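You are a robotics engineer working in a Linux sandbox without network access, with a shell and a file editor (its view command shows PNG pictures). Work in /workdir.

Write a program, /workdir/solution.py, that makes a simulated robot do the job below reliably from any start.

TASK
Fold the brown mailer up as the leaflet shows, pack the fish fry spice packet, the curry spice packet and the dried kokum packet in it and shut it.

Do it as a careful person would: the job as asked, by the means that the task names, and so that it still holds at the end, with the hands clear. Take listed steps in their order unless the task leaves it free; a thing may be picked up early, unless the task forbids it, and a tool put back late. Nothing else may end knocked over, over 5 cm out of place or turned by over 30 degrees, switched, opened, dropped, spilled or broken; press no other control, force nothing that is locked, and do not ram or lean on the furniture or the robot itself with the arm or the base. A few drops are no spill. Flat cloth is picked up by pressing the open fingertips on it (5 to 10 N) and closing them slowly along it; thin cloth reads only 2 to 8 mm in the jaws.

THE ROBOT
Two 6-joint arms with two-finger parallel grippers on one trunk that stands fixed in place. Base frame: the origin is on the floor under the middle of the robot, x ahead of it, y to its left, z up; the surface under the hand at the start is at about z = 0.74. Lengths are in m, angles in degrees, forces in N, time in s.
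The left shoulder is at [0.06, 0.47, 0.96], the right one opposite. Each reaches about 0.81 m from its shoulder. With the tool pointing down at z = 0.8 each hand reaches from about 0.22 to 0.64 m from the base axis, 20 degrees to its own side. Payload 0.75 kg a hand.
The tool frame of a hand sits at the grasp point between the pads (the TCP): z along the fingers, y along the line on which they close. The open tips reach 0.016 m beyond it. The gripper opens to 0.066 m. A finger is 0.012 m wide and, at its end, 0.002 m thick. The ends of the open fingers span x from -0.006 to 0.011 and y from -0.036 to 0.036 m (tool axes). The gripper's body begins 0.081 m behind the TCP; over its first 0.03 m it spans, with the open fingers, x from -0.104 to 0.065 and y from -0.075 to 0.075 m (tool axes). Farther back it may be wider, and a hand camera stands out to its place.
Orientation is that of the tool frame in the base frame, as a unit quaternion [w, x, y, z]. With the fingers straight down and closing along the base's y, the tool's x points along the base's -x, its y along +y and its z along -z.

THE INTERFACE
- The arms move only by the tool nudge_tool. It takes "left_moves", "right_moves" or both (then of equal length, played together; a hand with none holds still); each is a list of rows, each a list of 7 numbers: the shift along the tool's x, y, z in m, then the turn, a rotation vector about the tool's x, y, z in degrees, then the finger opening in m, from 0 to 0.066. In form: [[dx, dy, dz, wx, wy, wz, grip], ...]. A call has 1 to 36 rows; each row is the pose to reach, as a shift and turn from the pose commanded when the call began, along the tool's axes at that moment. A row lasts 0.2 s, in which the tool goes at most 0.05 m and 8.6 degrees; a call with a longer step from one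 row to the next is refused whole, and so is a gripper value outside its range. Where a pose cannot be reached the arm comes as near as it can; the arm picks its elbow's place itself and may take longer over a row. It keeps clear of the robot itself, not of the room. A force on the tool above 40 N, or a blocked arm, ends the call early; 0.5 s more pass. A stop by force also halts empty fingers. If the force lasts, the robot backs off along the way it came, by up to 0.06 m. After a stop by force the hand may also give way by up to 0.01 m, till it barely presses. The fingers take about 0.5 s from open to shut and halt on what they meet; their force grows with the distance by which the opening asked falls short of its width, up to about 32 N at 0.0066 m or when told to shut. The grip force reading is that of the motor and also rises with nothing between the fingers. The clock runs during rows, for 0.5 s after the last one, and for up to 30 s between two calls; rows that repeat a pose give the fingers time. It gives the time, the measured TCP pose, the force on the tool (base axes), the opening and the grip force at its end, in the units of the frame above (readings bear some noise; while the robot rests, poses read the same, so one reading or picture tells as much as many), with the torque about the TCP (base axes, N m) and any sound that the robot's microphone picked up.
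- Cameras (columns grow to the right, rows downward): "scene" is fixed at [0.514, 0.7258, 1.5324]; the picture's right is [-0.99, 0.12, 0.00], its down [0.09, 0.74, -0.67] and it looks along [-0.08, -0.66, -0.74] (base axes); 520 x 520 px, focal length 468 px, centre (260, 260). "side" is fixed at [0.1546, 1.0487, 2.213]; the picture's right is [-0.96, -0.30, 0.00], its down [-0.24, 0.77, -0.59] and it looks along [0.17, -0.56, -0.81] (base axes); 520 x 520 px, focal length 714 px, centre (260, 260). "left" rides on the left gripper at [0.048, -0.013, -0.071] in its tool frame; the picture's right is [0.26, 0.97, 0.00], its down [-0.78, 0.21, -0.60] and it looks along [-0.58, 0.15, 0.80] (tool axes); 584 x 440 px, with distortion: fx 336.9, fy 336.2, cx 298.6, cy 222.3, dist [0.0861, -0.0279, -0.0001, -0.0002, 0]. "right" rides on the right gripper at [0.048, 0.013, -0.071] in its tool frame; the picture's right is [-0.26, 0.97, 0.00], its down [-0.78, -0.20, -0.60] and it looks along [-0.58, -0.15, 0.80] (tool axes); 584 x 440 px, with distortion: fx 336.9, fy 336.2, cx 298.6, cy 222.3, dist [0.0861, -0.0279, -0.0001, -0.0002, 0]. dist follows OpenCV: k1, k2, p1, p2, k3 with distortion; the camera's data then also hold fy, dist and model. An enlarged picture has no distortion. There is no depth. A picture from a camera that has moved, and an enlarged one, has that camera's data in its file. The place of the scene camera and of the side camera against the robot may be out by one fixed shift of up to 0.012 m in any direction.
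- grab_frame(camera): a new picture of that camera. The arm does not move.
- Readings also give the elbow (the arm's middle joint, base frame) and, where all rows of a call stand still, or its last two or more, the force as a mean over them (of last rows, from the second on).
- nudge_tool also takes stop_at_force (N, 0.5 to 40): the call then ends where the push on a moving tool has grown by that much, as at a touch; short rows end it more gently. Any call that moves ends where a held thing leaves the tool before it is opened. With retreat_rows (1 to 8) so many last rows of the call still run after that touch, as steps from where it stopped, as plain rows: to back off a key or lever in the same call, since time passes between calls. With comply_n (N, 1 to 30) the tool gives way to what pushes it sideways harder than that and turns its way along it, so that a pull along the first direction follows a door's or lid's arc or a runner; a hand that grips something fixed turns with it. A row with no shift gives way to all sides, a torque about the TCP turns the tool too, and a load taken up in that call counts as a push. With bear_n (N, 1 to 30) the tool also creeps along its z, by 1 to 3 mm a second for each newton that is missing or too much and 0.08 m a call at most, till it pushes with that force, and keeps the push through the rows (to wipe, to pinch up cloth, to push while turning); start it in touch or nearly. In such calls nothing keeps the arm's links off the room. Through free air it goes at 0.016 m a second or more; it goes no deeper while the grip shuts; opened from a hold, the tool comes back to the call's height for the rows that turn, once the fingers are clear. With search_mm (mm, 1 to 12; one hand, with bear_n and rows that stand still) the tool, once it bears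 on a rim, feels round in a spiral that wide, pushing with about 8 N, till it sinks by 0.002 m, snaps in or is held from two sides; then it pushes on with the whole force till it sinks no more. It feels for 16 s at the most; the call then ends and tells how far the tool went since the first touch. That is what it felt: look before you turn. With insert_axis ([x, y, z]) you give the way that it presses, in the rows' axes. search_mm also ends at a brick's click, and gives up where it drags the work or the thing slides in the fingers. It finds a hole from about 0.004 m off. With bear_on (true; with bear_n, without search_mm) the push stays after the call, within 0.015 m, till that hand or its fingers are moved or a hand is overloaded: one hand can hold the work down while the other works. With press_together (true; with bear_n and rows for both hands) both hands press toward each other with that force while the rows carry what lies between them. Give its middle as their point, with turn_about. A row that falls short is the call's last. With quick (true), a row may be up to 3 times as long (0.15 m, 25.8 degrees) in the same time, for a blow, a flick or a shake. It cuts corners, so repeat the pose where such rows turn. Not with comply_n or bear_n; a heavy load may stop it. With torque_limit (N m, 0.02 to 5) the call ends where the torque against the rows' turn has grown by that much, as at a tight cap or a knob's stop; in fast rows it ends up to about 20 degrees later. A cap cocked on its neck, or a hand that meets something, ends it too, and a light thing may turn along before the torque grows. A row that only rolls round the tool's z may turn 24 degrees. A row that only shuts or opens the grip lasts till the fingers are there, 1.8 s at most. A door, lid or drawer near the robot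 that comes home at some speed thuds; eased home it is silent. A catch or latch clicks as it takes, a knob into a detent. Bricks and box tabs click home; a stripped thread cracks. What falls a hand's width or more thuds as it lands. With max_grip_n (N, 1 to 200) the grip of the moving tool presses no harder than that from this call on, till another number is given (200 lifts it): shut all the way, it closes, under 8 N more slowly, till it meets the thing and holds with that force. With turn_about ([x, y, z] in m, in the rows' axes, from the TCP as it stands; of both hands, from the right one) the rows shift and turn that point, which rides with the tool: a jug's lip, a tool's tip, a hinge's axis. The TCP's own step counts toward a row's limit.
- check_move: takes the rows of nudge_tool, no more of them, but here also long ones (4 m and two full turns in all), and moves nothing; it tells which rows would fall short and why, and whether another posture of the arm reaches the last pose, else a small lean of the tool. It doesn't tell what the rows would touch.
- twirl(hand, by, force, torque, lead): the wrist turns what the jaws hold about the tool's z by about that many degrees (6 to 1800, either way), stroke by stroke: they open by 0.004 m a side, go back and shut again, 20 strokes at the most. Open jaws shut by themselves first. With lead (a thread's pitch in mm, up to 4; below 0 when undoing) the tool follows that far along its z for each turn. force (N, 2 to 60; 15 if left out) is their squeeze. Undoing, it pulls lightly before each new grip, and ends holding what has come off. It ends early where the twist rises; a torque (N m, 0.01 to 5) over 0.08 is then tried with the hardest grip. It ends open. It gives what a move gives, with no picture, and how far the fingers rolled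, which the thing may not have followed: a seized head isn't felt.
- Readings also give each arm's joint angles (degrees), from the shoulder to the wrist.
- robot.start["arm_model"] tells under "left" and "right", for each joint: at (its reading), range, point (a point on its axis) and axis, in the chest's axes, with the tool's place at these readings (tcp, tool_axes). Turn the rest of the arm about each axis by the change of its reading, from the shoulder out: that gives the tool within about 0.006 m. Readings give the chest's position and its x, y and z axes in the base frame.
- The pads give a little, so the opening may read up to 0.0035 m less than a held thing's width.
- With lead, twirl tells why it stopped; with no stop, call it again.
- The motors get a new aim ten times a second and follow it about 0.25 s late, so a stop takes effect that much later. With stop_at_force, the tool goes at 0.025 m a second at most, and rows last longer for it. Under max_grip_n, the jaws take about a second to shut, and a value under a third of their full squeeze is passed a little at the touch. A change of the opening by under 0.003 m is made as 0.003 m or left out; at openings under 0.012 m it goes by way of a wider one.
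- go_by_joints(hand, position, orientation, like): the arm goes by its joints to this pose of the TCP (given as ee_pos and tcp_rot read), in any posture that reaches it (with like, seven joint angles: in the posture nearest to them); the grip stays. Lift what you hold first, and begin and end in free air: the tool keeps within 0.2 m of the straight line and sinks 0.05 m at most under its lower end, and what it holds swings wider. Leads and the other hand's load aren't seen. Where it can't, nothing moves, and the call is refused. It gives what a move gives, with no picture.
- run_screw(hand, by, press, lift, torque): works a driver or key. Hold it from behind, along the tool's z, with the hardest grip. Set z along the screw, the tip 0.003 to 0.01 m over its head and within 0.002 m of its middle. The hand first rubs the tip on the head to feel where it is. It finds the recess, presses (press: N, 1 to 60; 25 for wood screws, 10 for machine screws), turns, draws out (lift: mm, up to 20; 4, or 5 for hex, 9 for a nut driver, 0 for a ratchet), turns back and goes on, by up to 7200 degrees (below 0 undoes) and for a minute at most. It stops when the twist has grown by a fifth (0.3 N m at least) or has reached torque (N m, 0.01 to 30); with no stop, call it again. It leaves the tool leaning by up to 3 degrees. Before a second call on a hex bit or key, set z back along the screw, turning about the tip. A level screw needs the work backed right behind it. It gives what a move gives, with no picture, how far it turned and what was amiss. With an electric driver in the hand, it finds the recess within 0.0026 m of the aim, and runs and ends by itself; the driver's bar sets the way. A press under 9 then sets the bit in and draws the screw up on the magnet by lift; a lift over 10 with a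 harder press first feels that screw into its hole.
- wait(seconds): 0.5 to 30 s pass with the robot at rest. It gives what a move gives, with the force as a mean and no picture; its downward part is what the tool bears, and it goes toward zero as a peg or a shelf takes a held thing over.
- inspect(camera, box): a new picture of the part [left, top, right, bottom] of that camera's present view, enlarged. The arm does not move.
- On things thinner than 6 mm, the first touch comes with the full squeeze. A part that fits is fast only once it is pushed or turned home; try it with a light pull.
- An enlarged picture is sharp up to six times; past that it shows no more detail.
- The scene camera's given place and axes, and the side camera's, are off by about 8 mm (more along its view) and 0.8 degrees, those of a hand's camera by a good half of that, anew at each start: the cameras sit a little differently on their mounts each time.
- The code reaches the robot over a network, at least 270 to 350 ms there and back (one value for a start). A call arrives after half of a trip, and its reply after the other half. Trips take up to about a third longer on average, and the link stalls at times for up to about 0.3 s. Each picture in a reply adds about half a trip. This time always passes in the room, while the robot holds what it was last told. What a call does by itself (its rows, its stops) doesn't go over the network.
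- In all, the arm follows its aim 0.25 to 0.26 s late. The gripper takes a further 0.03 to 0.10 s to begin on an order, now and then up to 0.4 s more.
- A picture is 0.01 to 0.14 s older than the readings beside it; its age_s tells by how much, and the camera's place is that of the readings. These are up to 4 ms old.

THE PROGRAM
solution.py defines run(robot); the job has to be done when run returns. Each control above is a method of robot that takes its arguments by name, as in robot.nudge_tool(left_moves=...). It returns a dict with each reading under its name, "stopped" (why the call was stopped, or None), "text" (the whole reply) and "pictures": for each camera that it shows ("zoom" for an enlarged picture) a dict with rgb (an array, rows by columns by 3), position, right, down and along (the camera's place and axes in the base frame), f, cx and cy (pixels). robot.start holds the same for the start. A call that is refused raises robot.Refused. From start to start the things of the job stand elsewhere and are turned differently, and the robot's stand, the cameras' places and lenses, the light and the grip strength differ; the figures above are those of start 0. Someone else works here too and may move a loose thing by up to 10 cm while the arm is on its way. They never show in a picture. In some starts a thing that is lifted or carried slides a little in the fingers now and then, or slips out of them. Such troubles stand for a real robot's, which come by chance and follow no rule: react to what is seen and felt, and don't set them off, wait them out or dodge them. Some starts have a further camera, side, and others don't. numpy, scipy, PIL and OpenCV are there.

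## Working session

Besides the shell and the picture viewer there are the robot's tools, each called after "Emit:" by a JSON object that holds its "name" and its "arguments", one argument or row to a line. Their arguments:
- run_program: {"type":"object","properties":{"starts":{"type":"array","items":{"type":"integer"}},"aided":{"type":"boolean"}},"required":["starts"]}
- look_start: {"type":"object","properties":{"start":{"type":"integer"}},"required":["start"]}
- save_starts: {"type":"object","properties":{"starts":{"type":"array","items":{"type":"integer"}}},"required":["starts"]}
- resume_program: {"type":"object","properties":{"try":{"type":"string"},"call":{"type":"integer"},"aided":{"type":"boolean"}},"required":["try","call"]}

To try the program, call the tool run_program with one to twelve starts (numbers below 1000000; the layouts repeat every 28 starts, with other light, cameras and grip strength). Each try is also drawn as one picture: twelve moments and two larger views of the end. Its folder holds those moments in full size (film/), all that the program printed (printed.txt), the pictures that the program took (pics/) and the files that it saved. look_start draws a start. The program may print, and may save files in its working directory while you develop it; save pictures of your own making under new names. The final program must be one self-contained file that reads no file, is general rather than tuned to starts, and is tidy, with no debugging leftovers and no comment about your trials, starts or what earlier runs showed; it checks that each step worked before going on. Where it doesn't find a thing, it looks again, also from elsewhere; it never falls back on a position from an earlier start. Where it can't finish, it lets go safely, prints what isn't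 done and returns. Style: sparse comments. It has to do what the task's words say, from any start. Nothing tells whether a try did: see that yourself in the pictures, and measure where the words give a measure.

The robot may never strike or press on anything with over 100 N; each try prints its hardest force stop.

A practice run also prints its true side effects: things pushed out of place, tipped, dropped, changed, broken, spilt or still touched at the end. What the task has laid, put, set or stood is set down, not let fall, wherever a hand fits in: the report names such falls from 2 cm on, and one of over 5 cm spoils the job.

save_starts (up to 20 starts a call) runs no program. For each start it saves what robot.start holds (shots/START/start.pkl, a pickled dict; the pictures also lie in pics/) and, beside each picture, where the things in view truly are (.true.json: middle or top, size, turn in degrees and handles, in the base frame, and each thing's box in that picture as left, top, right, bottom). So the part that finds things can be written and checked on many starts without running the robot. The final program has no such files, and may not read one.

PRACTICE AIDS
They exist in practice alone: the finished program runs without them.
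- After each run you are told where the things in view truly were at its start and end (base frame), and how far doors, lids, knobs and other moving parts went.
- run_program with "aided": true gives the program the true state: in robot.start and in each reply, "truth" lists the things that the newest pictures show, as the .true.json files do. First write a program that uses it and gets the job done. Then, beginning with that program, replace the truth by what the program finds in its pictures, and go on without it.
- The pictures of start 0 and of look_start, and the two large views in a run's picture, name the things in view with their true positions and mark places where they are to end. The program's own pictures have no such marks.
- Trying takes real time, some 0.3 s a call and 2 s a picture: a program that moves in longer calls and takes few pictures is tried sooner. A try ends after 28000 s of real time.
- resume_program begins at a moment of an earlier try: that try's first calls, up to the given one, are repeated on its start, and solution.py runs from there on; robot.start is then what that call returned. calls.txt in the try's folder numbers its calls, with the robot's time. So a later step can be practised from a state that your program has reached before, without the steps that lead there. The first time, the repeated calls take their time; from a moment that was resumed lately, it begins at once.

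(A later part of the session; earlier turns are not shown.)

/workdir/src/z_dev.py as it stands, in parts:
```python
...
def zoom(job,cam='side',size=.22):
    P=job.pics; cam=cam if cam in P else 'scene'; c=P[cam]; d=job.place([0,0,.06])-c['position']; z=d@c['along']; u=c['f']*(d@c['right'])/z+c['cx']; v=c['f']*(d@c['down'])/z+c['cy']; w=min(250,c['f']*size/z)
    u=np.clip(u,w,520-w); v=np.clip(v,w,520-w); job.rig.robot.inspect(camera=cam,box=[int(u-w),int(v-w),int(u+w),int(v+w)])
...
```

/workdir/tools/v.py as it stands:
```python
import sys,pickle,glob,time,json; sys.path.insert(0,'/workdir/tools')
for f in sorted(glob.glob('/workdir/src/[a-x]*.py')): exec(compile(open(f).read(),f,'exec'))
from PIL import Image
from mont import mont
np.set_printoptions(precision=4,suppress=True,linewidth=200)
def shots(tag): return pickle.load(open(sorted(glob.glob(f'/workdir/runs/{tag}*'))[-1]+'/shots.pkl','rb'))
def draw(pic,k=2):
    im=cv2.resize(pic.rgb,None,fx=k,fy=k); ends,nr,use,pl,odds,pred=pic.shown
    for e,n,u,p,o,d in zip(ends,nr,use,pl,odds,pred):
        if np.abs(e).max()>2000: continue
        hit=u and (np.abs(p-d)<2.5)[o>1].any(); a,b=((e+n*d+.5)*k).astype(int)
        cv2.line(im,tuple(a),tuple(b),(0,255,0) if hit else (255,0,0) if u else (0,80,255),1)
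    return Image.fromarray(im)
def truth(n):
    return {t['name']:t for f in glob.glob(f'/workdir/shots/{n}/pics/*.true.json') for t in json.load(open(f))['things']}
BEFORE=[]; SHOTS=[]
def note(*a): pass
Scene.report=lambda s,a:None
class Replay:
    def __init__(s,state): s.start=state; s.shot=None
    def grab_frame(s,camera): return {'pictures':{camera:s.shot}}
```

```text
truly, at the end (base frame, m): brown mailer middle [0.393, 0.238, 0.741], turned -97.0 degrees; fish fry spice packet middle [0.44, -0.294, 0.752], turned 39.0 degrees; brown mailer inside top [0.397, 0.237, 0.743], turned -97.0 degrees; curry spice packet middle [0.384, -0.217, 0.752], turned 32.0 degrees; dried kokum packet middle [0.328, -0.141, 0.752], turned 38.0 degrees; brown mailer left inner wall middle [0.402, 0.31, 0.802], turned to 113.0 degrees (shut 90.0, open 0.0); brown mailer left wall top middle [0.405, 0.34, 0.818], turned to 10.4 degrees (shut 90.0, open 0.0); brown mailer left front ear middle [0.376, 0.339, 0.777], turned to 93.8 degrees (shut 90.0, open 0.0); brown mailer left outer wall middle [0.405, 0.341, 0.778], turned to 89.7 degrees (shut 90.0, open 0.0); brown mailer right front ear middle [0.326, 0.122, 0.776], turned to -1.2 degrees (shut 90.0, open 0.0); brown mailer left back ear middle [0.442, 0.331, 0.781], turned to 94.2 degrees (shut 90.0, open 0.0); brown mailer front wall middle [0.341, 0.244, 0.778], turned to 88.7 degrees (shut 90.0, open 0.0); brown mailer right outer wall middle [0.377, 0.099, 0.742], turned to 0.3 degrees (shut 90.0, open 0.0); brown mailer back wall middle [0.453, 0.231, 0.777], turned to 76.3 degrees (shut 90.0, open 0.0); brown mailer left lid wing middle [0.512, 0.343, 0.844], turned to -3.1 degrees (shut 90.0, open 0.0); brown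 mailer right back ear middle [0.444, 0.109, 0.774], turned to -14.3 degrees (shut 90.0, open 0.0)
truly, parts that move: brown mailer right outer wall turns from 90 (shut) to 0 (open) degrees: -0 at the start, -0 to 2.3 on the way, 0.3 at the end; brown mailer right front ear turns from 90 (shut) to 0 (open) degrees: -0 at the start, -1.5 to 0.3 on the way, -1.2 at the end; brown mailer right wall top turns from 90 (shut) to 0 (open) degrees: 0 at the start, -0.2 to 1.1 on the way, 0.7 at the end; brown mailer right back ear turns from 90 (shut) to 0 (open) degrees: 0 at the start, -36 to 0 on the way, -14.3 at the end; brown mailer front wall turns from 90 (shut) to 0 (open) degrees: -0 at the start, -0 to 129.5 on the way, 88.7 at the end; brown mailer right inner wall turns from 90 (shut) to 0 (open) degrees: 0 at the start, 0 to 0.2 on the way, 0 at the end; brown mailer back wall turns from 90 (shut) to 0 (open) degrees: -0 at the start, -0 to 150 on the way, 76.3 at the end; brown mailer right lid wing turns from 90 (shut) to 0 (open) degrees: 0 at the start, -20.8 to 0.1 on the way, -8.5 at the end
TROUBLE a move was cut short
TROUBLE a move was cut short
TROUBLE a move was cut short
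TROUBLE a move was cut short
FAILED Trouble('a move was cut short')

start 7: the program ran to its end; ended at 422 s after 220 calls; force stops 4, the hardest at 66 N; side effects: spice mailer front is still touched; spice mailer left side is still touched; spice mailer left inner is still touched; picture: runs/068_start7/film.png
truly, at the start (base frame, m): brown mailer middle [0.33, 0.129, 0.741], turned -64.0 degrees; fish fry spice packet middle [0.418, -0.326, 0.752], turned -93.0 degrees; brown mailer inside top [0.334, 0.131, 0.743], turned -64.0 degrees; curry spice packet middle [0.512, -0.336, 0.752], turned -100.0 degrees; dried kokum packet middle [0.606, -0.346, 0.752], turned -94.0 degrees; brown mailer right outer wall middle [0.392, 0.003, 0.741], turned to -0.0 degrees (shut 90.0, open 0.0); brown mailer right front ear middle [0.306, -0.019, 0.741], turned to -0.0 degrees (shut 90.0, open 0.0); brown mailer front wall middle [0.251, 0.09, 0.741], turned to -0.0 degrees (shut 90.0, open 0.0); narrow parcel tray middle [0.512, -0.336, 0.745], turned -96.0 degrees; brown mailer right wall top middle [0.409, -0.033, 0.741], turned to 0.0 degrees (shut 90.0, open 0.0); brown mailer right back ear middle [0.462, 0.056, 0.741], turned to 0.0 degrees (shut 90.0, open 0.0); brown mailer back wall middle [0.41, 0.167, 0.741], turned to -0.0 degrees (shut 90.0, open 0.0); brown mailer right inner wall middle [0.426, -0.068, 0.741], turned to 0.0 degrees (shut 90.0, open 0.0); brown mailer right lid wing middle [0.538, 0.098, 0.741], turned to 0.0 degrees (shut 90.0, open 0.0); brown mailer lid middle [0.487, 0.205, 0.741], turned to -0.0 degrees (shut 90.0, open 0.0); brown mailer left front ear middle [0.199, 0.201, 0.741], turned to -0.0 degrees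 (shut 90.0, open 0.0)
truly, at the end (base frame, m): brown mailer middle [0.371, 0.245, 0.741], turned -93.0 degrees; fish fry spice packet middle [0.418, -0.326, 0.752], turned -93.0 degrees; brown mailer inside top [0.375, 0.245, 0.743], turned -93.0 degrees; curry spice packet middle [0.512, -0.336, 0.752], turned -100.0 degrees; dried kokum packet middle [0.606, -0.346, 0.752], turned -94.0 degrees; brown mailer left inner wall middle [0.374, 0.317, 0.803], turned to 112.8 degrees (shut 90.0, open 0.0); brown mailer left wall top middle [0.375, 0.348, 0.818], turned to 8.3 degrees (shut 90.0, open 0.0); brown mailer left front ear middle [0.346, 0.345, 0.777], turned to 93.4 degrees (shut 90.0, open 0.0); brown mailer left outer wall middle [0.375, 0.348, 0.778], turned to 89.4 degrees (shut 90.0, open 0.0); brown mailer right front ear middle [0.313, 0.125, 0.776], turned to -0.2 degrees (shut 90.0, open 0.0); brown mailer left back ear middle [0.413, 0.341, 0.781], turned to 94.6 degrees (shut 90.0, open 0.0); brown mailer front wall middle [0.319, 0.247, 0.778], turned to 89.0 degrees (shut 90.0, open 0.0); brown mailer right outer wall middle [0.364, 0.105, 0.742], turned to 0.1 degrees (shut 90.0, open 0.0); brown mailer back wall middle [0.43, 0.242, 0.777], turned to 76.7 degrees (shut 90.0, open 0.0); brown mailer left lid wing middle [0.481, 0.359, 0.846], turned to -3.1 degrees (shut 90.0, open 0.0); brown mailer right back ear middle [0.431, 0.12, 0.774], turned to -16.4 degrees (shut 90.0, open 0.0)
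truly, parts that move: brown mailer right outer wall turns from 90 (shut) to 0 (open) degrees: -0 at the start, -0 to 2.1 on the way, 0.1 at the end; brown mailer right front ear turns from 90 (shut) to 0 (open) degrees: -0 at the start, -13.8 to 0.4 on the way, -0.2 at the end; brown mailer front wall turns from 90 (shut) to 0 (open) degrees: -0 at the start, -0 to 133.6 on the way, 89 at the end; brown mailer right wall top turns from 90 (shut) to 0 (open) degrees: 0 at the start, -0.2 to 1 on the way, 0.7 at the end; brown mailer right back ear turns from 90 (shut) to 0 (open) degrees: 0 at the start, -36.7 to 0 on the way, -16.4 at the end; brown mailer back wall turns from 90 (shut) to 0 (open) degrees: -0 at the start, -0 to 149.4 on the way, 76.7 at the end; brown mailer right inner wall turns from 90 (shut) to 0 (open) degrees: 0 at the start, 0 to 0.2 on the way, 0 at the end; brown mailer right lid wing turns from 90 (shut) to 0 (open) degrees: 0 at the start, -18.3 to 0.1 on the way, -6.6 at the end
TROUBLE a move was cut short
TROUBLE a move was cut short
TROUBLE a move was cut short
TROUBLE a move was cut short
FAILED Trouble('a move was cut short')

start 11: the program ran to its end; ended at 710 s after 420 calls; force stops 0; side effects: none; picture: runs/068_start11/film.png
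truly, at the start (base frame, m): brown mailer middle [0.342, 0.041, 0.741], turned -94.0 degrees; fish fry spice packet middle [0.364, -0.317, 0.752], turned -81.0 degrees; brown mailer inside top [0.346, 0.041, 0.743], turned -94.0 degrees; curry spice packet middle [0.459, -0.307, 0.752], turned -88.0 degrees; dried kokum packet middle [0.553, -0.296, 0.752], turned -82.0 degrees; narrow parcel tray middle [0.459, -0.307, 0.745], turned -84.0 degrees; brown mailer right inner wall middle [0.325, -0.177, 0.741], turned to 0.0 degrees (shut 90.0, open 0.0); brown mailer right wall top middle [0.328, -0.138, 0.741], turned to 0.0 degrees (shut 90.0, open 0.0); brown mailer front wall middle [0.254, 0.048, 0.741], turned to -0.0 degrees (shut 90.0, open 0.0); brown mailer right front ear middle [0.246, -0.075, 0.741], turned to -0.0 degrees (shut 90.0, open 0.0); brown mailer right outer wall middle [0.331, -0.099, 0.741], turned to -0.0 degrees (shut 90.0, open 0.0); brown mailer back wall middle [0.43, 0.034, 0.741], turned to -0.0 degrees (shut 90.0, open 0.0); brown mailer left front ear middle [0.265, 0.17, 0.741], turned to -0.0 degrees (shut 90.0, open 0.0); brown mailer right back ear middle [0.419, -0.088, 0.741], turned to 0.0 degrees (shut 90.0, open 0.0); brown mailer left outer wall middle [0.353, 0.18, 0.741], turned to -0.0 degrees (shut 90.0, open 0.0); brown mailer left back ear middle [0.438, 0.157, 0.741], turned to 0.0 degrees (shut 90.0, open 0.0)
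truly, at the end (base frame, m): brown mailer middle [0.329, 0.111, 0.741], turned -87.0 degrees; fish fry spice packet middle [0.329, 0.114, 0.751], turned -86.0 degrees; brown mailer inside top [0.333, 0.111, 0.743], turned -87.0 degrees; curry spice packet middle [0.459, -0.307, 0.752], turned -88.0 degrees; dried kokum packet middle [0.553, -0.296, 0.752], turned -82.0 degrees; narrow parcel tray middle [0.459, -0.307, 0.745], turned -84.0 degrees; brown mailer left wall top middle [0.324, 0.211, 0.814], turned to 93.4 degrees (shut 90.0, open 0.0); brown mailer left lid wing middle [0.405, 0.233, 0.854], turned to -3.0 degrees (shut 90.0, open 0.0); brown mailer left front ear middle [0.295, 0.209, 0.777], turned to 89.5 degrees (shut 90.0, open 0.0); brown mailer left outer wall middle [0.324, 0.214, 0.778], turned to 89.6 degrees (shut 90.0, open 0.0); brown mailer left inner wall middle [0.324, 0.207, 0.778], turned to 86.0 degrees (shut 90.0, open 0.0); brown mailer left back ear middle [0.353, 0.212, 0.777], turned to 89.5 degrees (shut 90.0, open 0.0); brown mailer front wall middle [0.277, 0.108, 0.778], turned to 89.1 degrees (shut 90.0, open 0.0); brown mailer lid middle [0.41, 0.114, 0.856], turned to -33.2 degrees (shut 90.0, open 0.0); brown mailer tuck flap middle [0.456, 0.116, 0.924], turned to 0.1 degrees (shut 90.0, open 0.0); brown mailer back wall middle [0.381, 0.113, 0.778], turned to 89.0 degrees (shut 90.0, open 0.0)
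truly, parts that move: brown mailer right inner wall turns from 90 (shut) to 0 (open) degrees: 0 at the start, 0 to 110.7 on the way, 99 at the end; brown mailer right wall top turns from 90 (shut) to 0 (open) degrees: 0 at the start, -0.1 to 99.1 on the way, 80.3 at the end; brown mailer front wall turns from 90 (shut) to 0 (open) degrees: -0 at the start, -0 to 137.3 on the way, 89.1 at the end; brown mailer right front ear turns from 90 (shut) to 0 (open) degrees: -0 at the start, -12.9 to 172 on the way, 89.5 at the end; brown mailer right outer wall turns from 90 (shut) to 0 (open) degrees: -0 at the start, -0 to 90.3 on the way, 89.7 at the end; brown mailer back wall turns from 90 (shut) to 0 (open) degrees: -0 at the start, -0 to 148.2 on the way, 89 at the end; brown mailer left front ear turns from 90 (shut) to 0 (open) degrees: -0 at the start, -5 to 172 on the way, 89.5 at the end; brown mailer right back ear turns from 90 (shut) to 0 (open) degrees: 0 at the start, -31.6 to 172 on the way, 89.5 at the end
TROUBLE a move was refused: it found no way there; nothing moved
TROUBLE the curry packet is not to be seen
TROUBLE the curry packet is not to be seen
TROUBLE the curry packet is not to be seen
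FAILED Trouble('the curry packet is not to be seen')

start 13: the program ran to its end; ended at 242 s after 132 calls; force stops 1, the hardest at 40 N; side effects: none; picture: runs/068_start13/film.png
truly, at the start (base frame, m): brown mailer middle [0.31, 0.157, 0.741], turned -105.0 degrees; fish fry spice packet middle [0.359, -0.209, 0.752], turned -75.0 degrees; brown mailer inside top [0.314, 0.156, 0.743], turned -105.0 degrees; curry spice packet middle [0.452, -0.19, 0.752], turned -82.0 degrees; dried kokum packet middle [0.545, -0.17, 0.752], turned -76.0 degrees; brown mailer back wall middle [0.395, 0.133, 0.741], turned to -0.0 degrees (shut 90.0, open 0.0); brown mailer lid middle [0.478, 0.11, 0.741], turned to -0.0 degrees (shut 90.0, open 0.0); brown mailer left back ear middle [0.426, 0.252, 0.741], turned to 0.0 degrees (shut 90.0, open 0.0); brown mailer right back ear middle [0.36, 0.015, 0.741], turned to 0.0 degrees (shut 90.0, open 0.0); narrow parcel tray middle [0.452, -0.19, 0.745], turned -78.0 degrees; brown mailer left lid wing middle [0.509, 0.225, 0.741], turned to 0.0 degrees (shut 90.0, open 0.0); brown mailer right lid wing middle [0.445, -0.004, 0.741], turned to 0.0 degrees (shut 90.0, open 0.0); brown mailer left outer wall middle [0.347, 0.292, 0.741], turned to -0.0 degrees (shut 90.0, open 0.0); brown mailer right outer wall middle [0.272, 0.022, 0.741], turned to -0.0 degrees (shut 90.0, open 0.0); brown mailer front wall middle [0.225, 0.18, 0.741], turned to -0.0 degrees (shut 90.0, open 0.0); brown mailer tuck flap middle [0.558, 0.088, 0.741], turned to -0.0 degrees (shut 90.0, open 0.0)
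truly, at the end (base frame, m): brown mailer middle [0.379, 0.251, 0.741], turned -91.0 degrees; fish fry spice packet middle [0.359, -0.209, 0.752], turned -75.0 degrees; brown mailer inside top [0.383, 0.251, 0.743], turned -91.0 degrees; curry spice packet middle [0.452, -0.19, 0.752], turned -82.0 degrees; dried kokum packet middle [0.545, -0.17, 0.752], turned -76.0 degrees; brown mailer right back ear middle [0.438, 0.127, 0.775], turned to -5.1 degrees (shut 90.0, open 0.0); brown mailer right outer wall middle [0.376, 0.111, 0.742], turned to 0.0 degrees (shut 90.0, open 0.0); brown mailer back wall middle [0.438, 0.25, 0.777], turned to 76.9 degrees (shut 90.0, open 0.0); brown mailer right wall top middle [0.375, 0.071, 0.742], turned to -0.1 degrees (shut 90.0, open 0.0); brown mailer right front ear middle [0.29, 0.13, 0.742], turned to 0.3 degrees (shut 90.0, open 0.0); brown mailer right lid wing middle [0.478, 0.13, 0.848], turned to -1.1 degrees (shut 90.0, open 0.0); brown mailer front wall middle [0.291, 0.253, 0.742], turned to 0.1 degrees (shut 90.0, open 0.0); brown mailer right inner wall middle [0.374, 0.032, 0.742], turned to 0.1 degrees (shut 90.0, open 0.0); brown mailer lid middle [0.48, 0.249, 0.85], turned to -29.2 degrees (shut 90.0, open 0.0); brown mailer left back ear middle [0.442, 0.373, 0.775], turned to -5.1 degrees (shut 90.0, open 0.0); brown mailer left lid wing middle [0.483, 0.368, 0.848], turned to -2.1 degrees (shut 90.0, open 0.0)
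truly, parts that move: brown mailer back wall turns from 90 (shut) to 0 (open) degrees: -0 at the start, -0 to 143 on the way, 76.9 at the end; brown mailer lid turns from 90 (shut) to 0 (open) degrees: -0 at the start, -55.9 to 0.7 on the way, -29.2 at the end; brown mailer left back ear turns from 90 (shut) to 0 (open) degrees: 0 at the start, -17.3 to 0.1 on the way, -5.1 at the end; brown mailer right back ear turns from 90 (shut) to 0 (open) degrees: 0 at the start, -17.3 to 0.1 on the way, -5.1 at the end; brown mailer left lid wing turns from 90 (shut) to 0 (open) degrees: 0 at the start, -17 to 51.9 on the way, -2.1 at the end; brown mailer right lid wing turns from 90 (shut) to 0 (open) degrees: 0 at the start, -11.1 to 0.1 on the way, -1.1 at the end; brown mailer left outer wall turns from 90 (shut) to 0 (open) degrees: -0 at the start, -0 to 0.1 on the way, 0 at the end; brown mailer right outer wall turns from 90 (shut) to 0 (open) degrees: -0 at the start, -0 to 0.3 on the way, 0 at the end
TROUBLE a move was cut short
TROUBLE the right hand cannot reach [0.39 0.18 0.76]
TROUBLE the right hand cannot reach [0.39 0.18 0.76]
TROUBLE the right hand cannot reach [0.39 0.18 0.76]
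FAILED Trouble('the right hand cannot reach [0.39 0.18 0.76]')

start 16: the program ran to its end; ended at 208 s after 107 calls; force stops 0; side effects: none; picture: runs/068_start16/film.png
truly, at the start (base frame, m): brown mailer middle [0.308, 0.189, 0.741], turned -127.0 degrees; fish fry spice packet middle [0.586, -0.201, 0.752], turned 140.0 degrees; brown mailer inside top [0.311, 0.187, 0.743], turned -127.0 degrees; curry spice packet middle [0.521, -0.27, 0.752], turned 133.0 degrees; dried kokum packet middle [0.456, -0.339, 0.752], turned 139.0 degrees; brown mailer right back ear middle [0.304, 0.039, 0.741], turned to 0.0 degrees (shut 90.0, open 0.0); brown mailer back wall middle [0.379, 0.137, 0.741], turned to -0.0 degrees (shut 90.0, open 0.0); brown mailer right lid wing middle [0.376, -0.01, 0.741], turned to 0.0 degrees (shut 90.0, open 0.0); brown mailer lid middle [0.448, 0.085, 0.741], turned to -0.0 degrees (shut 90.0, open 0.0); brown mailer right outer wall middle [0.224, 0.077, 0.741], turned to -0.0 degrees (shut 90.0, open 0.0); brown mailer right wall top middle [0.2, 0.045, 0.741], turned to -0.0 degrees (shut 90.0, open 0.0); brown mailer right inner wall middle [0.177, 0.014, 0.741], turned to -0.0 degrees (shut 90.0, open 0.0); brown mailer tuck flap middle [0.514, 0.036, 0.741], turned to -0.0 degrees (shut 90.0, open 0.0); brown mailer right front ear middle [0.165, 0.143, 0.741], turned to -0.0 degrees (shut 90.0, open 0.0); brown mailer front wall middle [0.238, 0.242, 0.741], turned to -0.0 degrees (shut 90.0, open 0.0); brown mailer left back ear middle [0.451, 0.236, 0.741], turned to 0.0 degrees (shut 90.0, open 0.0)
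truly, at the end (base frame, m): brown mailer middle [0.383, 0.259, 0.741], turned -91.0 degrees; fish fry spice packet middle [0.586, -0.201, 0.752], turned 140.0 degrees; brown mailer inside top [0.387, 0.259, 0.743], turned -91.0 degrees; curry spice packet middle [0.521, -0.27, 0.752], turned 133.0 degrees; dried kokum packet middle [0.456, -0.339, 0.752], turned 139.0 degrees; brown mailer right lid wing middle [0.48, 0.139, 0.85], turned to -1.1 degrees (shut 90.0, open 0.0); brown mailer right back ear middle [0.444, 0.136, 0.775], turned to -9.7 degrees (shut 90.0, open 0.0); brown mailer back wall middle [0.442, 0.258, 0.777], turned to 78.2 degrees (shut 90.0, open 0.0); brown mailer lid middle [0.482, 0.257, 0.851], turned to -28.9 degrees (shut 90.0, open 0.0); brown mailer right outer wall middle [0.381, 0.119, 0.742], turned to 0.1 degrees (shut 90.0, open 0.0); brown mailer right wall top middle [0.38, 0.079, 0.742], turned to -0.1 degrees (shut 90.0, open 0.0); brown mailer right front ear middle [0.295, 0.137, 0.742], turned to 0.3 degrees (shut 90.0, open 0.0); brown mailer front wall middle [0.295, 0.26, 0.742], turned to 0.1 degrees (shut 90.0, open 0.0); brown mailer tuck flap middle [0.536, 0.257, 0.914], turned to 0.1 degrees (shut 90.0, open 0.0); brown mailer right inner wall middle [0.38, 0.04, 0.742], turned to 0.0 degrees (shut 90.0, open 0.0); brown mailer left lid wing middle [0.484, 0.376, 0.849], turned to -3.5 degrees (shut 90.0, open 0.0)
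truly, parts that move: brown mailer right back ear turns from 90 (shut) to 0 (open) degrees: 0 at the start, -23.7 to 0.1 on the way, -9.7 at the end; brown mailer back wall turns from 90 (shut) to 0 (open) degrees: -0 at the start, -0 to 145.3 on the way, 78.2 at the end; brown mailer right lid wing turns from 90 (shut) to 0 (open) degrees: 0 at the start, -10.9 to 0.1 on the way, -1.1 at the end; brown mailer lid turns from 90 (shut) to 0 (open) degrees: -0 at the start, -59.4 to 0.3 on the way, -28.9 at the end; brown mailer right outer wall turns from 90 (shut) to 0 (open) degrees: -0 at the start, -0 to 0.2 on the way, 0.1 at the end; brown mailer right wall top turns from 90 (shut) to 0 (open) degrees: -0 at the start, -0.2 to -0 on the way, -0.1 at the end; brown mailer right inner wall turns from 90 (shut) to 0 (open) degrees: -0 at the start, -0 to 0.2 on the way, 0 at the end; brown mailer tuck flap turns from 90 (shut) to 0 (open) degrees: -0 at the start, -0 to 0.1 on the way, 0.1 at the end
TROUBLE the right hand cannot reach [0.39 0.18 0.77]
TROUBLE the right hand cannot reach [0.39 0.18 0.77]
TROUBLE the right hand cannot reach [0.39 0.18 0.77]
TROUBLE the right hand cannot reach [0.39 0.18 0.77]
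FAILED Trouble('the right hand cannot reach [0.39 0.18 0.77]')

start 18: the program ran to its end; ended at 410 s after 220 calls; force stops 4, the hardest at 57 N; side effects: spice mailer front is still touched; spice mailer left side is still touched; spice mailer left inner is still touched; picture: runs/068_start18/film.png
truly, at the start (base frame, m): brown mailer middle [0.451, 0.259, 0.741], turned -70.0 degrees; fish fry spice packet middle [0.614, -0.249, 0.752], turned 67.0 degrees; brown mailer inside top [0.454, 0.26, 0.743], turned -70.0 degrees; curry spice packet middle [0.529, -0.207, 0.752], turned 60.0 degrees; dried kokum packet middle [0.444, -0.165, 0.752], turned 66.0 degrees; brown mailer right front ear middle [0.412, 0.114, 0.741], turned to -0.0 degrees (shut 90.0, open 0.0); brown mailer front wall middle [0.368, 0.228, 0.741], turned to -0.0 degrees (shut 90.0, open 0.0); brown mailer right outer wall middle [0.499, 0.127, 0.741], turned to -0.0 degrees (shut 90.0, open 0.0); narrow parcel tray middle [0.529, -0.207, 0.745], turned 64.0 degrees; brown mailer right wall top middle [0.513, 0.09, 0.741], turned to 0.0 degrees (shut 90.0, open 0.0); brown mailer left front ear middle [0.327, 0.344, 0.741], turned to -0.0 degrees (shut 90.0, open 0.0); brown mailer right inner wall middle [0.526, 0.053, 0.741], turned to 0.0 degrees (shut 90.0, open 0.0); brown mailer right back ear middle [0.574, 0.173, 0.741], turned to 0.0 degrees (shut 90.0, open 0.0); brown mailer back wall middle [0.533, 0.289, 0.741], turned to -0.0 degrees (shut 90.0, open 0.0); brown mailer left outer wall middle [0.402, 0.39, 0.741], turned to -0.0 degrees (shut 90.0, open 0.0); brown mailer left wall top middle [0.389, 0.428, 0.741], turned to 0.0 degrees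 (shut 90.0, open 0.0)
truly, at the end (base frame, m): brown mailer middle [0.376, 0.248, 0.741], turned -94.0 degrees; fish fry spice packet middle [0.614, -0.249, 0.752], turned 67.0 degrees; brown mailer inside top [0.38, 0.248, 0.743], turned -94.0 degrees; curry spice packet middle [0.529, -0.207, 0.752], turned 60.0 degrees; dried kokum packet middle [0.444, -0.165, 0.752], turned 66.0 degrees; brown mailer left inner wall middle [0.38, 0.318, 0.806], turned to 105.5 degrees (shut 90.0, open 0.0); brown mailer left wall top middle [0.382, 0.35, 0.818], turned to 9.9 degrees (shut 90.0, open 0.0); brown mailer left front ear middle [0.353, 0.348, 0.777], turned to 93.6 degrees (shut 90.0, open 0.0); brown mailer left outer wall middle [0.382, 0.351, 0.778], turned to 90.0 degrees (shut 90.0, open 0.0); brown mailer right front ear middle [0.315, 0.129, 0.776], turned to -0.7 degrees (shut 90.0, open 0.0); brown mailer left back ear middle [0.418, 0.343, 0.78], turned to 94.6 degrees (shut 90.0, open 0.0); brown mailer front wall middle [0.323, 0.251, 0.778], turned to 88.7 degrees (shut 90.0, open 0.0); brown mailer right outer wall middle [0.367, 0.108, 0.742], turned to 0.2 degrees (shut 90.0, open 0.0); brown mailer back wall middle [0.434, 0.244, 0.777], turned to 78.5 degrees (shut 90.0, open 0.0); brown mailer left lid wing middle [0.484, 0.36, 0.847], turned to -3.1 degrees (shut 90.0, open 0.0); brown mailer right back ear middle [0.431, 0.122, 0.775], turned to -13.3 degrees (shut 90.0, open 0.0)
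truly, parts that move: brown mailer right front ear turns from 90 (shut) to 0 (open) degrees: -0 at the start, -12 to 0.4 on the way, -0.7 at the end; brown mailer front wall turns from 90 (shut) to 0 (open) degrees: -0 at the start, -0 to 136.9 on the way, 88.7 at the end; brown mailer right outer wall turns from 90 (shut) to 0 (open) degrees: -0 at the start, -0 to 2.6 on the way, 0.2 at the end; brown mailer right wall top turns from 90 (shut) to 0 (open) degrees: 0 at the start, -0.2 to 2.2 on the way, 0.7 at the end; brown mailer left front ear turns from 90 (shut) to 0 (open) degrees: -0 at the start, -4.2 to 172 on the way, 93.6 at the end; brown mailer right inner wall turns from 90 (shut) to 0 (open) degrees: 0 at the start, 0 to 0.2 on the way, 0 at the end; brown mailer right back ear turns from 90 (shut) to 0 (open) degrees: 0 at the start, -29.7 to 0.1 on the way, -13.3 at the end; brown mailer back wall turns from 90 (shut) to 0 (open) degrees: -0 at the start, -0.1 to 147.8 on the way, 78.5 at the end
TROUBLE a move was cut short
TROUBLE a move was cut short
TROUBLE a move was cut short
TROUBLE a move was cut short
FAILED Trouble('a move was cut short')

start 21: the program ran to its end; ended at 737 s after 434 calls; force stops 0; side effects: none; picture: runs/068_start21/film.png
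truly, at the start (base frame, m): brown mailer middle [0.273, 0.084, 0.741], turned -72.0 degrees; fish fry spice packet middle [0.565, -0.291, 0.752], turned 119.0 degrees; brown mailer inside top [0.277, 0.085, 0.743], turned -72.0 degrees; curry spice packet middle [0.479, -0.332, 0.752], turned 112.0 degrees; dried kokum packet middle [0.394, -0.374, 0.752], turned 118.0 degrees; narrow parcel tray middle [0.479, -0.332, 0.745], turned 116.0 degrees; brown mailer back wall middle [0.357, 0.112, 0.741], turned to -0.0 degrees (shut 90.0, open 0.0); brown mailer front wall middle [0.19, 0.057, 0.741], turned to -0.0 degrees (shut 90.0, open 0.0); brown mailer right outer wall middle [0.317, -0.049, 0.741], turned to -0.0 degrees (shut 90.0, open 0.0); brown mailer right back ear middle [0.394, -0.005, 0.741], turned to 0.0 degrees (shut 90.0, open 0.0); brown mailer right front ear middle [0.23, -0.06, 0.741], turned to -0.0 degrees (shut 90.0, open 0.0); brown mailer right wall top middle [0.33, -0.087, 0.741], turned to 0.0 degrees (shut 90.0, open 0.0); brown mailer right inner wall middle [0.342, -0.124, 0.741], turned to 0.0 degrees (shut 90.0, open 0.0); brown mailer left outer wall middle [0.229, 0.217, 0.741], turned to -0.0 degrees (shut 90.0, open 0.0); brown mailer lid middle [0.439, 0.139, 0.741], turned to -0.0 degrees (shut 90.0, open 0.0); brown mailer left back ear middle [0.317, 0.228, 0.741], turned to 0.0 degrees (shut 90.0, open 0.0)
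truly, at the end (base frame, m): brown mailer middle [0.327, 0.129, 0.742], turned -88.0 degrees; fish fry spice packet middle [0.565, -0.291, 0.752], turned 119.0 degrees; brown mailer inside top [0.331, 0.129, 0.743], turned -88.0 degrees; curry spice packet middle [0.479, -0.332, 0.752], turned 112.0 degrees; dried kokum packet middle [0.394, -0.374, 0.752], turned 118.0 degrees; narrow parcel tray middle [0.479, -0.332, 0.745], turned 116.0 degrees; brown mailer left wall top middle [0.324, 0.229, 0.814], turned to 94.8 degrees (shut 90.0, open 0.0); brown mailer left lid wing middle [0.404, 0.25, 0.855], turned to -2.8 degrees (shut 90.0, open 0.0); brown mailer left front ear middle [0.295, 0.228, 0.777], turned to 89.5 degrees (shut 90.0, open 0.0); brown mailer left outer wall middle [0.324, 0.233, 0.778], turned to 89.6 degrees (shut 90.0, open 0.0); brown mailer left inner wall middle [0.324, 0.226, 0.778], turned to 85.0 degrees (shut 90.0, open 0.0); brown mailer left back ear middle [0.353, 0.23, 0.777], turned to 89.5 degrees (shut 90.0, open 0.0); brown mailer front wall middle [0.275, 0.128, 0.778], turned to 89.3 degrees (shut 90.0, open 0.0); brown mailer lid middle [0.407, 0.131, 0.856], turned to -32.6 degrees (shut 90.0, open 0.0); brown mailer tuck flap middle [0.452, 0.133, 0.925], turned to 0.1 degrees (shut 90.0, open 0.0); brown mailer back wall middle [0.379, 0.131, 0.778], turned to 89.1 degrees (shut 90.0, open 0.0)
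truly, parts that move: brown mailer back wall turns from 90 (shut) to 0 (open) degrees: -0 at the start, -0 to 147.4 on the way, 89.1 at the end; brown mailer front wall turns from 90 (shut) to 0 (open) degrees: -0 at the start, -0 to 135.1 on the way, 89.3 at the end; brown mailer right outer wall turns from 90 (shut) to 0 (open) degrees: -0 at the start, -0.1 to 90.3 on the way, 89.7 at the end; brown mailer right back ear turns from 90 (shut) to 0 (open) degrees: 0 at the start, -27.9 to 172 on the way, 89.5 at the end; brown mailer right front ear turns from 90 (shut) to 0 (open) degrees: -0 at the start, -18.2 to 172 on the way, 89.5 at the end; brown mailer right wall top turns from 90 (shut) to 0 (open) degrees: 0 at the start, -0.2 to 98.9 on the way, 80.6 at the end; brown mailer right inner wall turns from 90 (shut) to 0 (open) degrees: 0 at the start, -0.1 to 111 on the way, 98.7 at the end; brown mailer left outer wall turns from 90 (shut) to 0 (open) degrees: -0 at the start, -0.3 to 90.4 on the way, 89.6 at the end
TROUBLE the left side wall does not latch
TROUBLE the fish fry packet is not to be seen
TROUBLE the fish fry packet is not to be seen
TROUBLE the fish fry packet is not to be seen
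FAILED Trouble('the fish fry packet is not to be seen')

start 25: the program ran to its end; ended at 420 s after 222 calls; force stops 4, the hardest at 58 N; side effects: spice mailer front is still touched; spice mailer left side is still touched; spice mailer left inner is still touched; picture: runs/068_start25/film.png
truly, at the start (base frame, m): brown mailer middle [0.376, 0.14, 0.741], turned -62.0 degrees; fish fry spice packet middle [0.651, -0.174, 0.752], turned 126.0 degrees; brown mailer inside top [0.379, 0.142, 0.743], turned -62.0 degrees; curry spice packet middle [0.571, -0.226, 0.752], turned 119.0 degrees; dried kokum packet middle [0.492, -0.278, 0.752], turned 125.0 degrees; brown mailer front wall middle [0.298, 0.099, 0.741], turned to -0.0 degrees (shut 90.0, open 0.0); brown mailer right front ear middle [0.357, -0.009, 0.741], turned to -0.0 degrees (shut 90.0, open 0.0); brown mailer right outer wall middle [0.442, 0.017, 0.741], turned to -0.0 degrees (shut 90.0, open 0.0); brown mailer right wall top middle [0.46, -0.019, 0.741], turned to 0.0 degrees (shut 90.0, open 0.0); brown mailer back wall middle [0.453, 0.182, 0.741], turned to -0.0 degrees (shut 90.0, open 0.0); brown mailer right back ear middle [0.51, 0.072, 0.741], turned to 0.0 degrees (shut 90.0, open 0.0); brown mailer left front ear middle [0.242, 0.208, 0.741], turned to -0.0 degrees (shut 90.0, open 0.0); brown mailer right inner wall middle [0.479, -0.053, 0.741], turned to 0.0 degrees (shut 90.0, open 0.0); brown mailer left outer wall middle [0.31, 0.264, 0.741], turned to -0.0 degrees (shut 90.0, open 0.0); brown mailer left back ear middle [0.394, 0.289, 0.741], turned to 0.0 degrees (shut 90.0, open 0.0); brown mailer left wall top middle [0.291, 0.299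, 0.741], turned to 0.0 degrees (shut 90.0, open 0.0)
truly, at the end (base frame, m): brown mailer middle [0.386, 0.24, 0.741], turned -98.0 degrees; fish fry spice packet middle [0.651, -0.174, 0.752], turned 126.0 degrees; brown mailer inside top [0.39, 0.24, 0.743], turned -98.0 degrees; curry spice packet middle [0.571, -0.226, 0.752], turned 119.0 degrees; dried kokum packet middle [0.492, -0.278, 0.752], turned 125.0 degrees; brown mailer left inner wall middle [0.396, 0.309, 0.806], turned to 105.0 degrees (shut 90.0, open 0.0); brown mailer left wall top middle [0.401, 0.342, 0.818], turned to 9.7 degrees (shut 90.0, open 0.0); brown mailer left front ear middle [0.371, 0.342, 0.777], turned to 94.3 degrees (shut 90.0, open 0.0); brown mailer left outer wall middle [0.401, 0.343, 0.778], turned to 89.8 degrees (shut 90.0, open 0.0); brown mailer right front ear middle [0.316, 0.126, 0.776], turned to -0.7 degrees (shut 90.0, open 0.0); brown mailer left back ear middle [0.434, 0.332, 0.78], turned to 94.8 degrees (shut 90.0, open 0.0); brown mailer front wall middle [0.334, 0.248, 0.778], turned to 88.6 degrees (shut 90.0, open 0.0); brown mailer right outer wall middle [0.366, 0.102, 0.742], turned to 0.1 degrees (shut 90.0, open 0.0); brown mailer back wall middle [0.442, 0.232, 0.778], turned to 80.9 degrees (shut 90.0, open 0.0); brown mailer left lid wing middle [0.499, 0.344, 0.849], turned to -3.3 degrees (shut 90.0, open 0.0); brown mailer right back ear middle [0.431, 0.111, 0.775], turned to -17.2 degrees (shut 90.0, open 0.0)
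truly, parts that move: brown mailer front wall turns from 90 (shut) to 0 (open) degrees: -0 at the start, -0 to 139 on the way, 88.6 at the end; brown mailer right front ear turns from 90 (shut) to 0 (open) degrees: -0 at the start, -10.2 to 0.1 on the way, -0.7 at the end; brown mailer right outer wall turns from 90 (shut) to 0 (open) degrees: -0 at the start, -0 to 2 on the way, 0.1 at the end; brown mailer right wall top turns from 90 (shut) to 0 (open) degrees: 0 at the start, -0.2 to 1 on the way, 0.7 at the end; brown mailer back wall turns from 90 (shut) to 0 (open) degrees: -0 at the start, -0.1 to 149.7 on the way, 80.9 at the end; brown mailer right back ear turns from 90 (shut) to 0 (open) degrees: 0 at the start, -36.4 to 0 on the way, -17.2 at the end; brown mailer left front ear turns from 90 (shut) to 0 (open) degrees: -0 at the start, -9.8 to 172 on the way, 94.3 at the end; brown mailer right inner wall turns from 90 (shut) to 0 (open) degrees: 0 at the start, 0 to 0.2 on the way, 0.1 at the end
TROUBLE a move was cut short
TROUBLE a move was cut short
TROUBLE a move was cut short
TROUBLE a move was cut short
FAILED Trouble('a move was cut short')
```

```bash
cd /workdir; for s in 4 7 18 25 2 0; do echo "== $s"; grep -n -m1 -A0 "stopped\|force on\|Stopped" runs/068_start$s/log.txt | head -0; awk '/>> left_side$/{f=1} f{print} /TROUBLE|>> left_latch/{if(f)exit}' runs/068_start$s/log.txt | tail -4 | sed 's/  */ /g; s/\[ /[/g; s/ \]/]/g' | sed -E 's/ (lid|tuck|[lr]wing|rbe|rfe)=[^ ]*//g' | cut -c1-260; done; cat tools/tips.py | head -30
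```

```text
== 4
150 292s l [436 504 764] [4 0 0] F [0 0 1] w0.0 | 397 239 -1 -10/0 back=81 front=90 lin=15 ltop=4
151 298s l [401 323 813] [-1 -14 22] F [-1 1 2] w53.4 stopped in row 29 (left hand): the force on the tool passed its limit at 57 N (the readings are from after the stop); the commanded pose is now the measured one stopped in row 29 (left hand): the force on t
152 299s r [338 176 808] [4 -4 -1] F [2 2 8] w2.4 | 397 240 -1 -9/0 back=82 front=89 lbe=94 lfe=94 lin=113 lout=90 ltop=10
## TROUBLE a move was cut short [('left_side', 1231), ('roll_over', 1160), ('go', 195), ('go', 286), ('play', 281)]
== 7
142 284s l [403 511 766] [1 1 2] F [-3 -1 2] w0.0 | 381 243 0 -7/0 back=80 front=91 lin=20
143 291s l [383 326 815] [-1 -16 23] F [-1 0 1] w57.2 stopped in row 29 (left hand): the force on the tool passed its limit at 66 N (the readings are from after the stop); the commanded pose is now the measured one stopped in row 29 (left hand): the force on t
144 292s r [330 177 811] [-1 -1 1] F [1 3 5] w2.5 | 381 244 -1 -7/0 back=82 front=90 lbe=95 lfe=94 lin=110 lout=90 ltop=9
## TROUBLE a move was cut short [('left_side', 1231), ('roll_over', 1160), ('go', 195), ('go', 286), ('play', 281)]
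== 18
142 277s l [407 509 764] [1 0 1] F [-2 0 1] w0.0 | 383 248 0 -8/0 back=79 front=90 lfe=94 lin=15 ltop=3
143 284s l [384 328 813] [0 -13 22] F [0 1 1] w53.3 stopped in row 29 (left hand): the force on the tool passed its limit at 57 N (the readings are from after the stop); the commanded pose is now the measured one stopped in row 29 (left hand): the force on the
144 285s r [326 180 812] [-2 -1 2] F [0 1 7] w2.3 | 384 249 -1 -7/0 back=80 front=90 lbe=95 lfe=95 lin=113 lout=90 ltop=10
## TROUBLE a move was cut short [('left_side', 1231), ('roll_over', 1160), ('go', 195), ('go', 286), ('play', 281)]
== 25
144 284s l [404 517 766] [1 1 2] F [-2 -1 1] w0.0 | 384 244 0 -8/0 back=80 front=90 lin=15 ltop=7
145 291s l [380 335 814] [-1 -13 22] F [-1 0 3] w49.1 stopped in row 29 (left hand): the force on the tool passed its limit at 58 N (the readings are from after the stop); the commanded pose is now the measured one stopped in row 29 (left hand): the force on t
146 292s r [323 185 812] [-2 -1 2] F [1 4 10] w2.3 | 385 245 0 -8/0 back=81 front=90 lbe=95 lfe=94 lin=115 lout=90 ltop=11
## TROUBLE a move was cut short [('left_side', 1231), ('roll_over', 1160), ('go', 195), ('go', 286), ('play', 281)]
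== 2
142 278s l [415 511 765] [0 1 2] F [-2 -1 2] w0.0 | 389 244 0 -8/0 back=79 front=90 lin=15 ltop=4
143 285s l [391 328 813] [0 -14 22] F [-1 0 2] w52.8 stopped in row 29 (left hand): the force on the tool passed its limit at 46 N (the readings are from after the stop); the commanded pose is now the measured one stopped in row 29 (left hand): the force on th
144 286s r [329 178 811] [0 -2 2] F [1 0 8] w2.6 | 390 243 -1 -8/0 back=80 front=89 lbe=95 lfe=94 lin=114 lout=90 ltop=10
## TROUBLE a move was cut short [('left_side', 1231), ('roll_over', 1160), ('go', 195), ('go', 286), ('play', 281)]
== 0
142 278s l [417 507 765] [0 0 1] F [-2 0 1] w0.0 | 395 239 0 -8/0 back=79 front=90 lfe=94 lin=26
143 285s l [394 334 795] [0 -5 3] F [1 -2 5] w28.6 | 395 239 -1 -8/0 back=80 front=90 lbe=90 lfe=91 lin=132 lout=90 ltop=22
## 143 rolled | 395 239 -1 -8/0 back=80 front=90 lbe=90 lfe=91 lin=132 lout=90 ltop=22
## 143 285s >> left_latch
# tips.py RUN arm first last panel...: fingertips in the true mailer frame and in panels' blank coordinates
exec(open('/workdir/tools/v.py').read())
d=sorted(glob.glob(f'/workdir/runs/{sys.argv[1]}*'))[-1]; C=pickle.load(open(d+'/log.pkl','rb')); B=pickle.load(open(d+'/before.pkl','rb')); K=pickle.load(open(d+'/check.pkl','rb'))
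SHORT={'front wall':'front','back wall':'back','lid':'lid','tuck flap':'tuck'}
for _s in('left','right'): SHORT.update({f'{_s} {a}':_s[0]+b for a,b in(('front ear','fe'),('back ear','be'),('outer wall','out'),('wall top','top'),('inner wall','in'),('lid wing','wing'))})
A={}; M=None
for i,c in enumerate(C,1):
    if not c or 'left_ee_pos' not in c: continue
    for t in c.get('truth') or []:
        if t['name']=='brown mailer': M=t
        elif 'now' in t: A[SHORT[t['name'][13:]]]=t['now']
    if not int(sys.argv[3])<=i<=int(sys.argv[4]): continue
    a=getattr(Rig(Replay(c)),sys.argv[2]); ck=[pickle.loads(k) for k in K.values()]; ck=([k for k in ck if k['n']>=i] or ck[-1:])[0]; a.error=ck[a.name]['error']
    R=rot_z(-((M['yaw']+180)%180-90)); F=frames(A); o=[]
    for f in (1,-1):
        p=R@(a.tip(f)-[*M['centre'][:2],TABLE]); o.append(f"{(p*1e3).round().astype(int)} "+' '.join(f'{n}{(F[n][0].T@(p-F[n][1])*1e3).round().astype(int)[::2]}' for n in sys.argv[5:]))
    print(i,*o,sep=' | ')
```

```bash
cd /workdir && python3 - <<'E'
import glob
from PIL import Image
F=[sorted(glob.glob(f'/workdir/runs/068_start{s}/pics/*zoom.png'))[-1] for s in (4,7,25)]
m=Image.new('RGB',(1500,500))
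for i,f in enumerate(F): m.paste(Image.open(f).resize((500,500)),(500*i,0))
m.save('view/m1.png')
E
```

```text
(no output)
```

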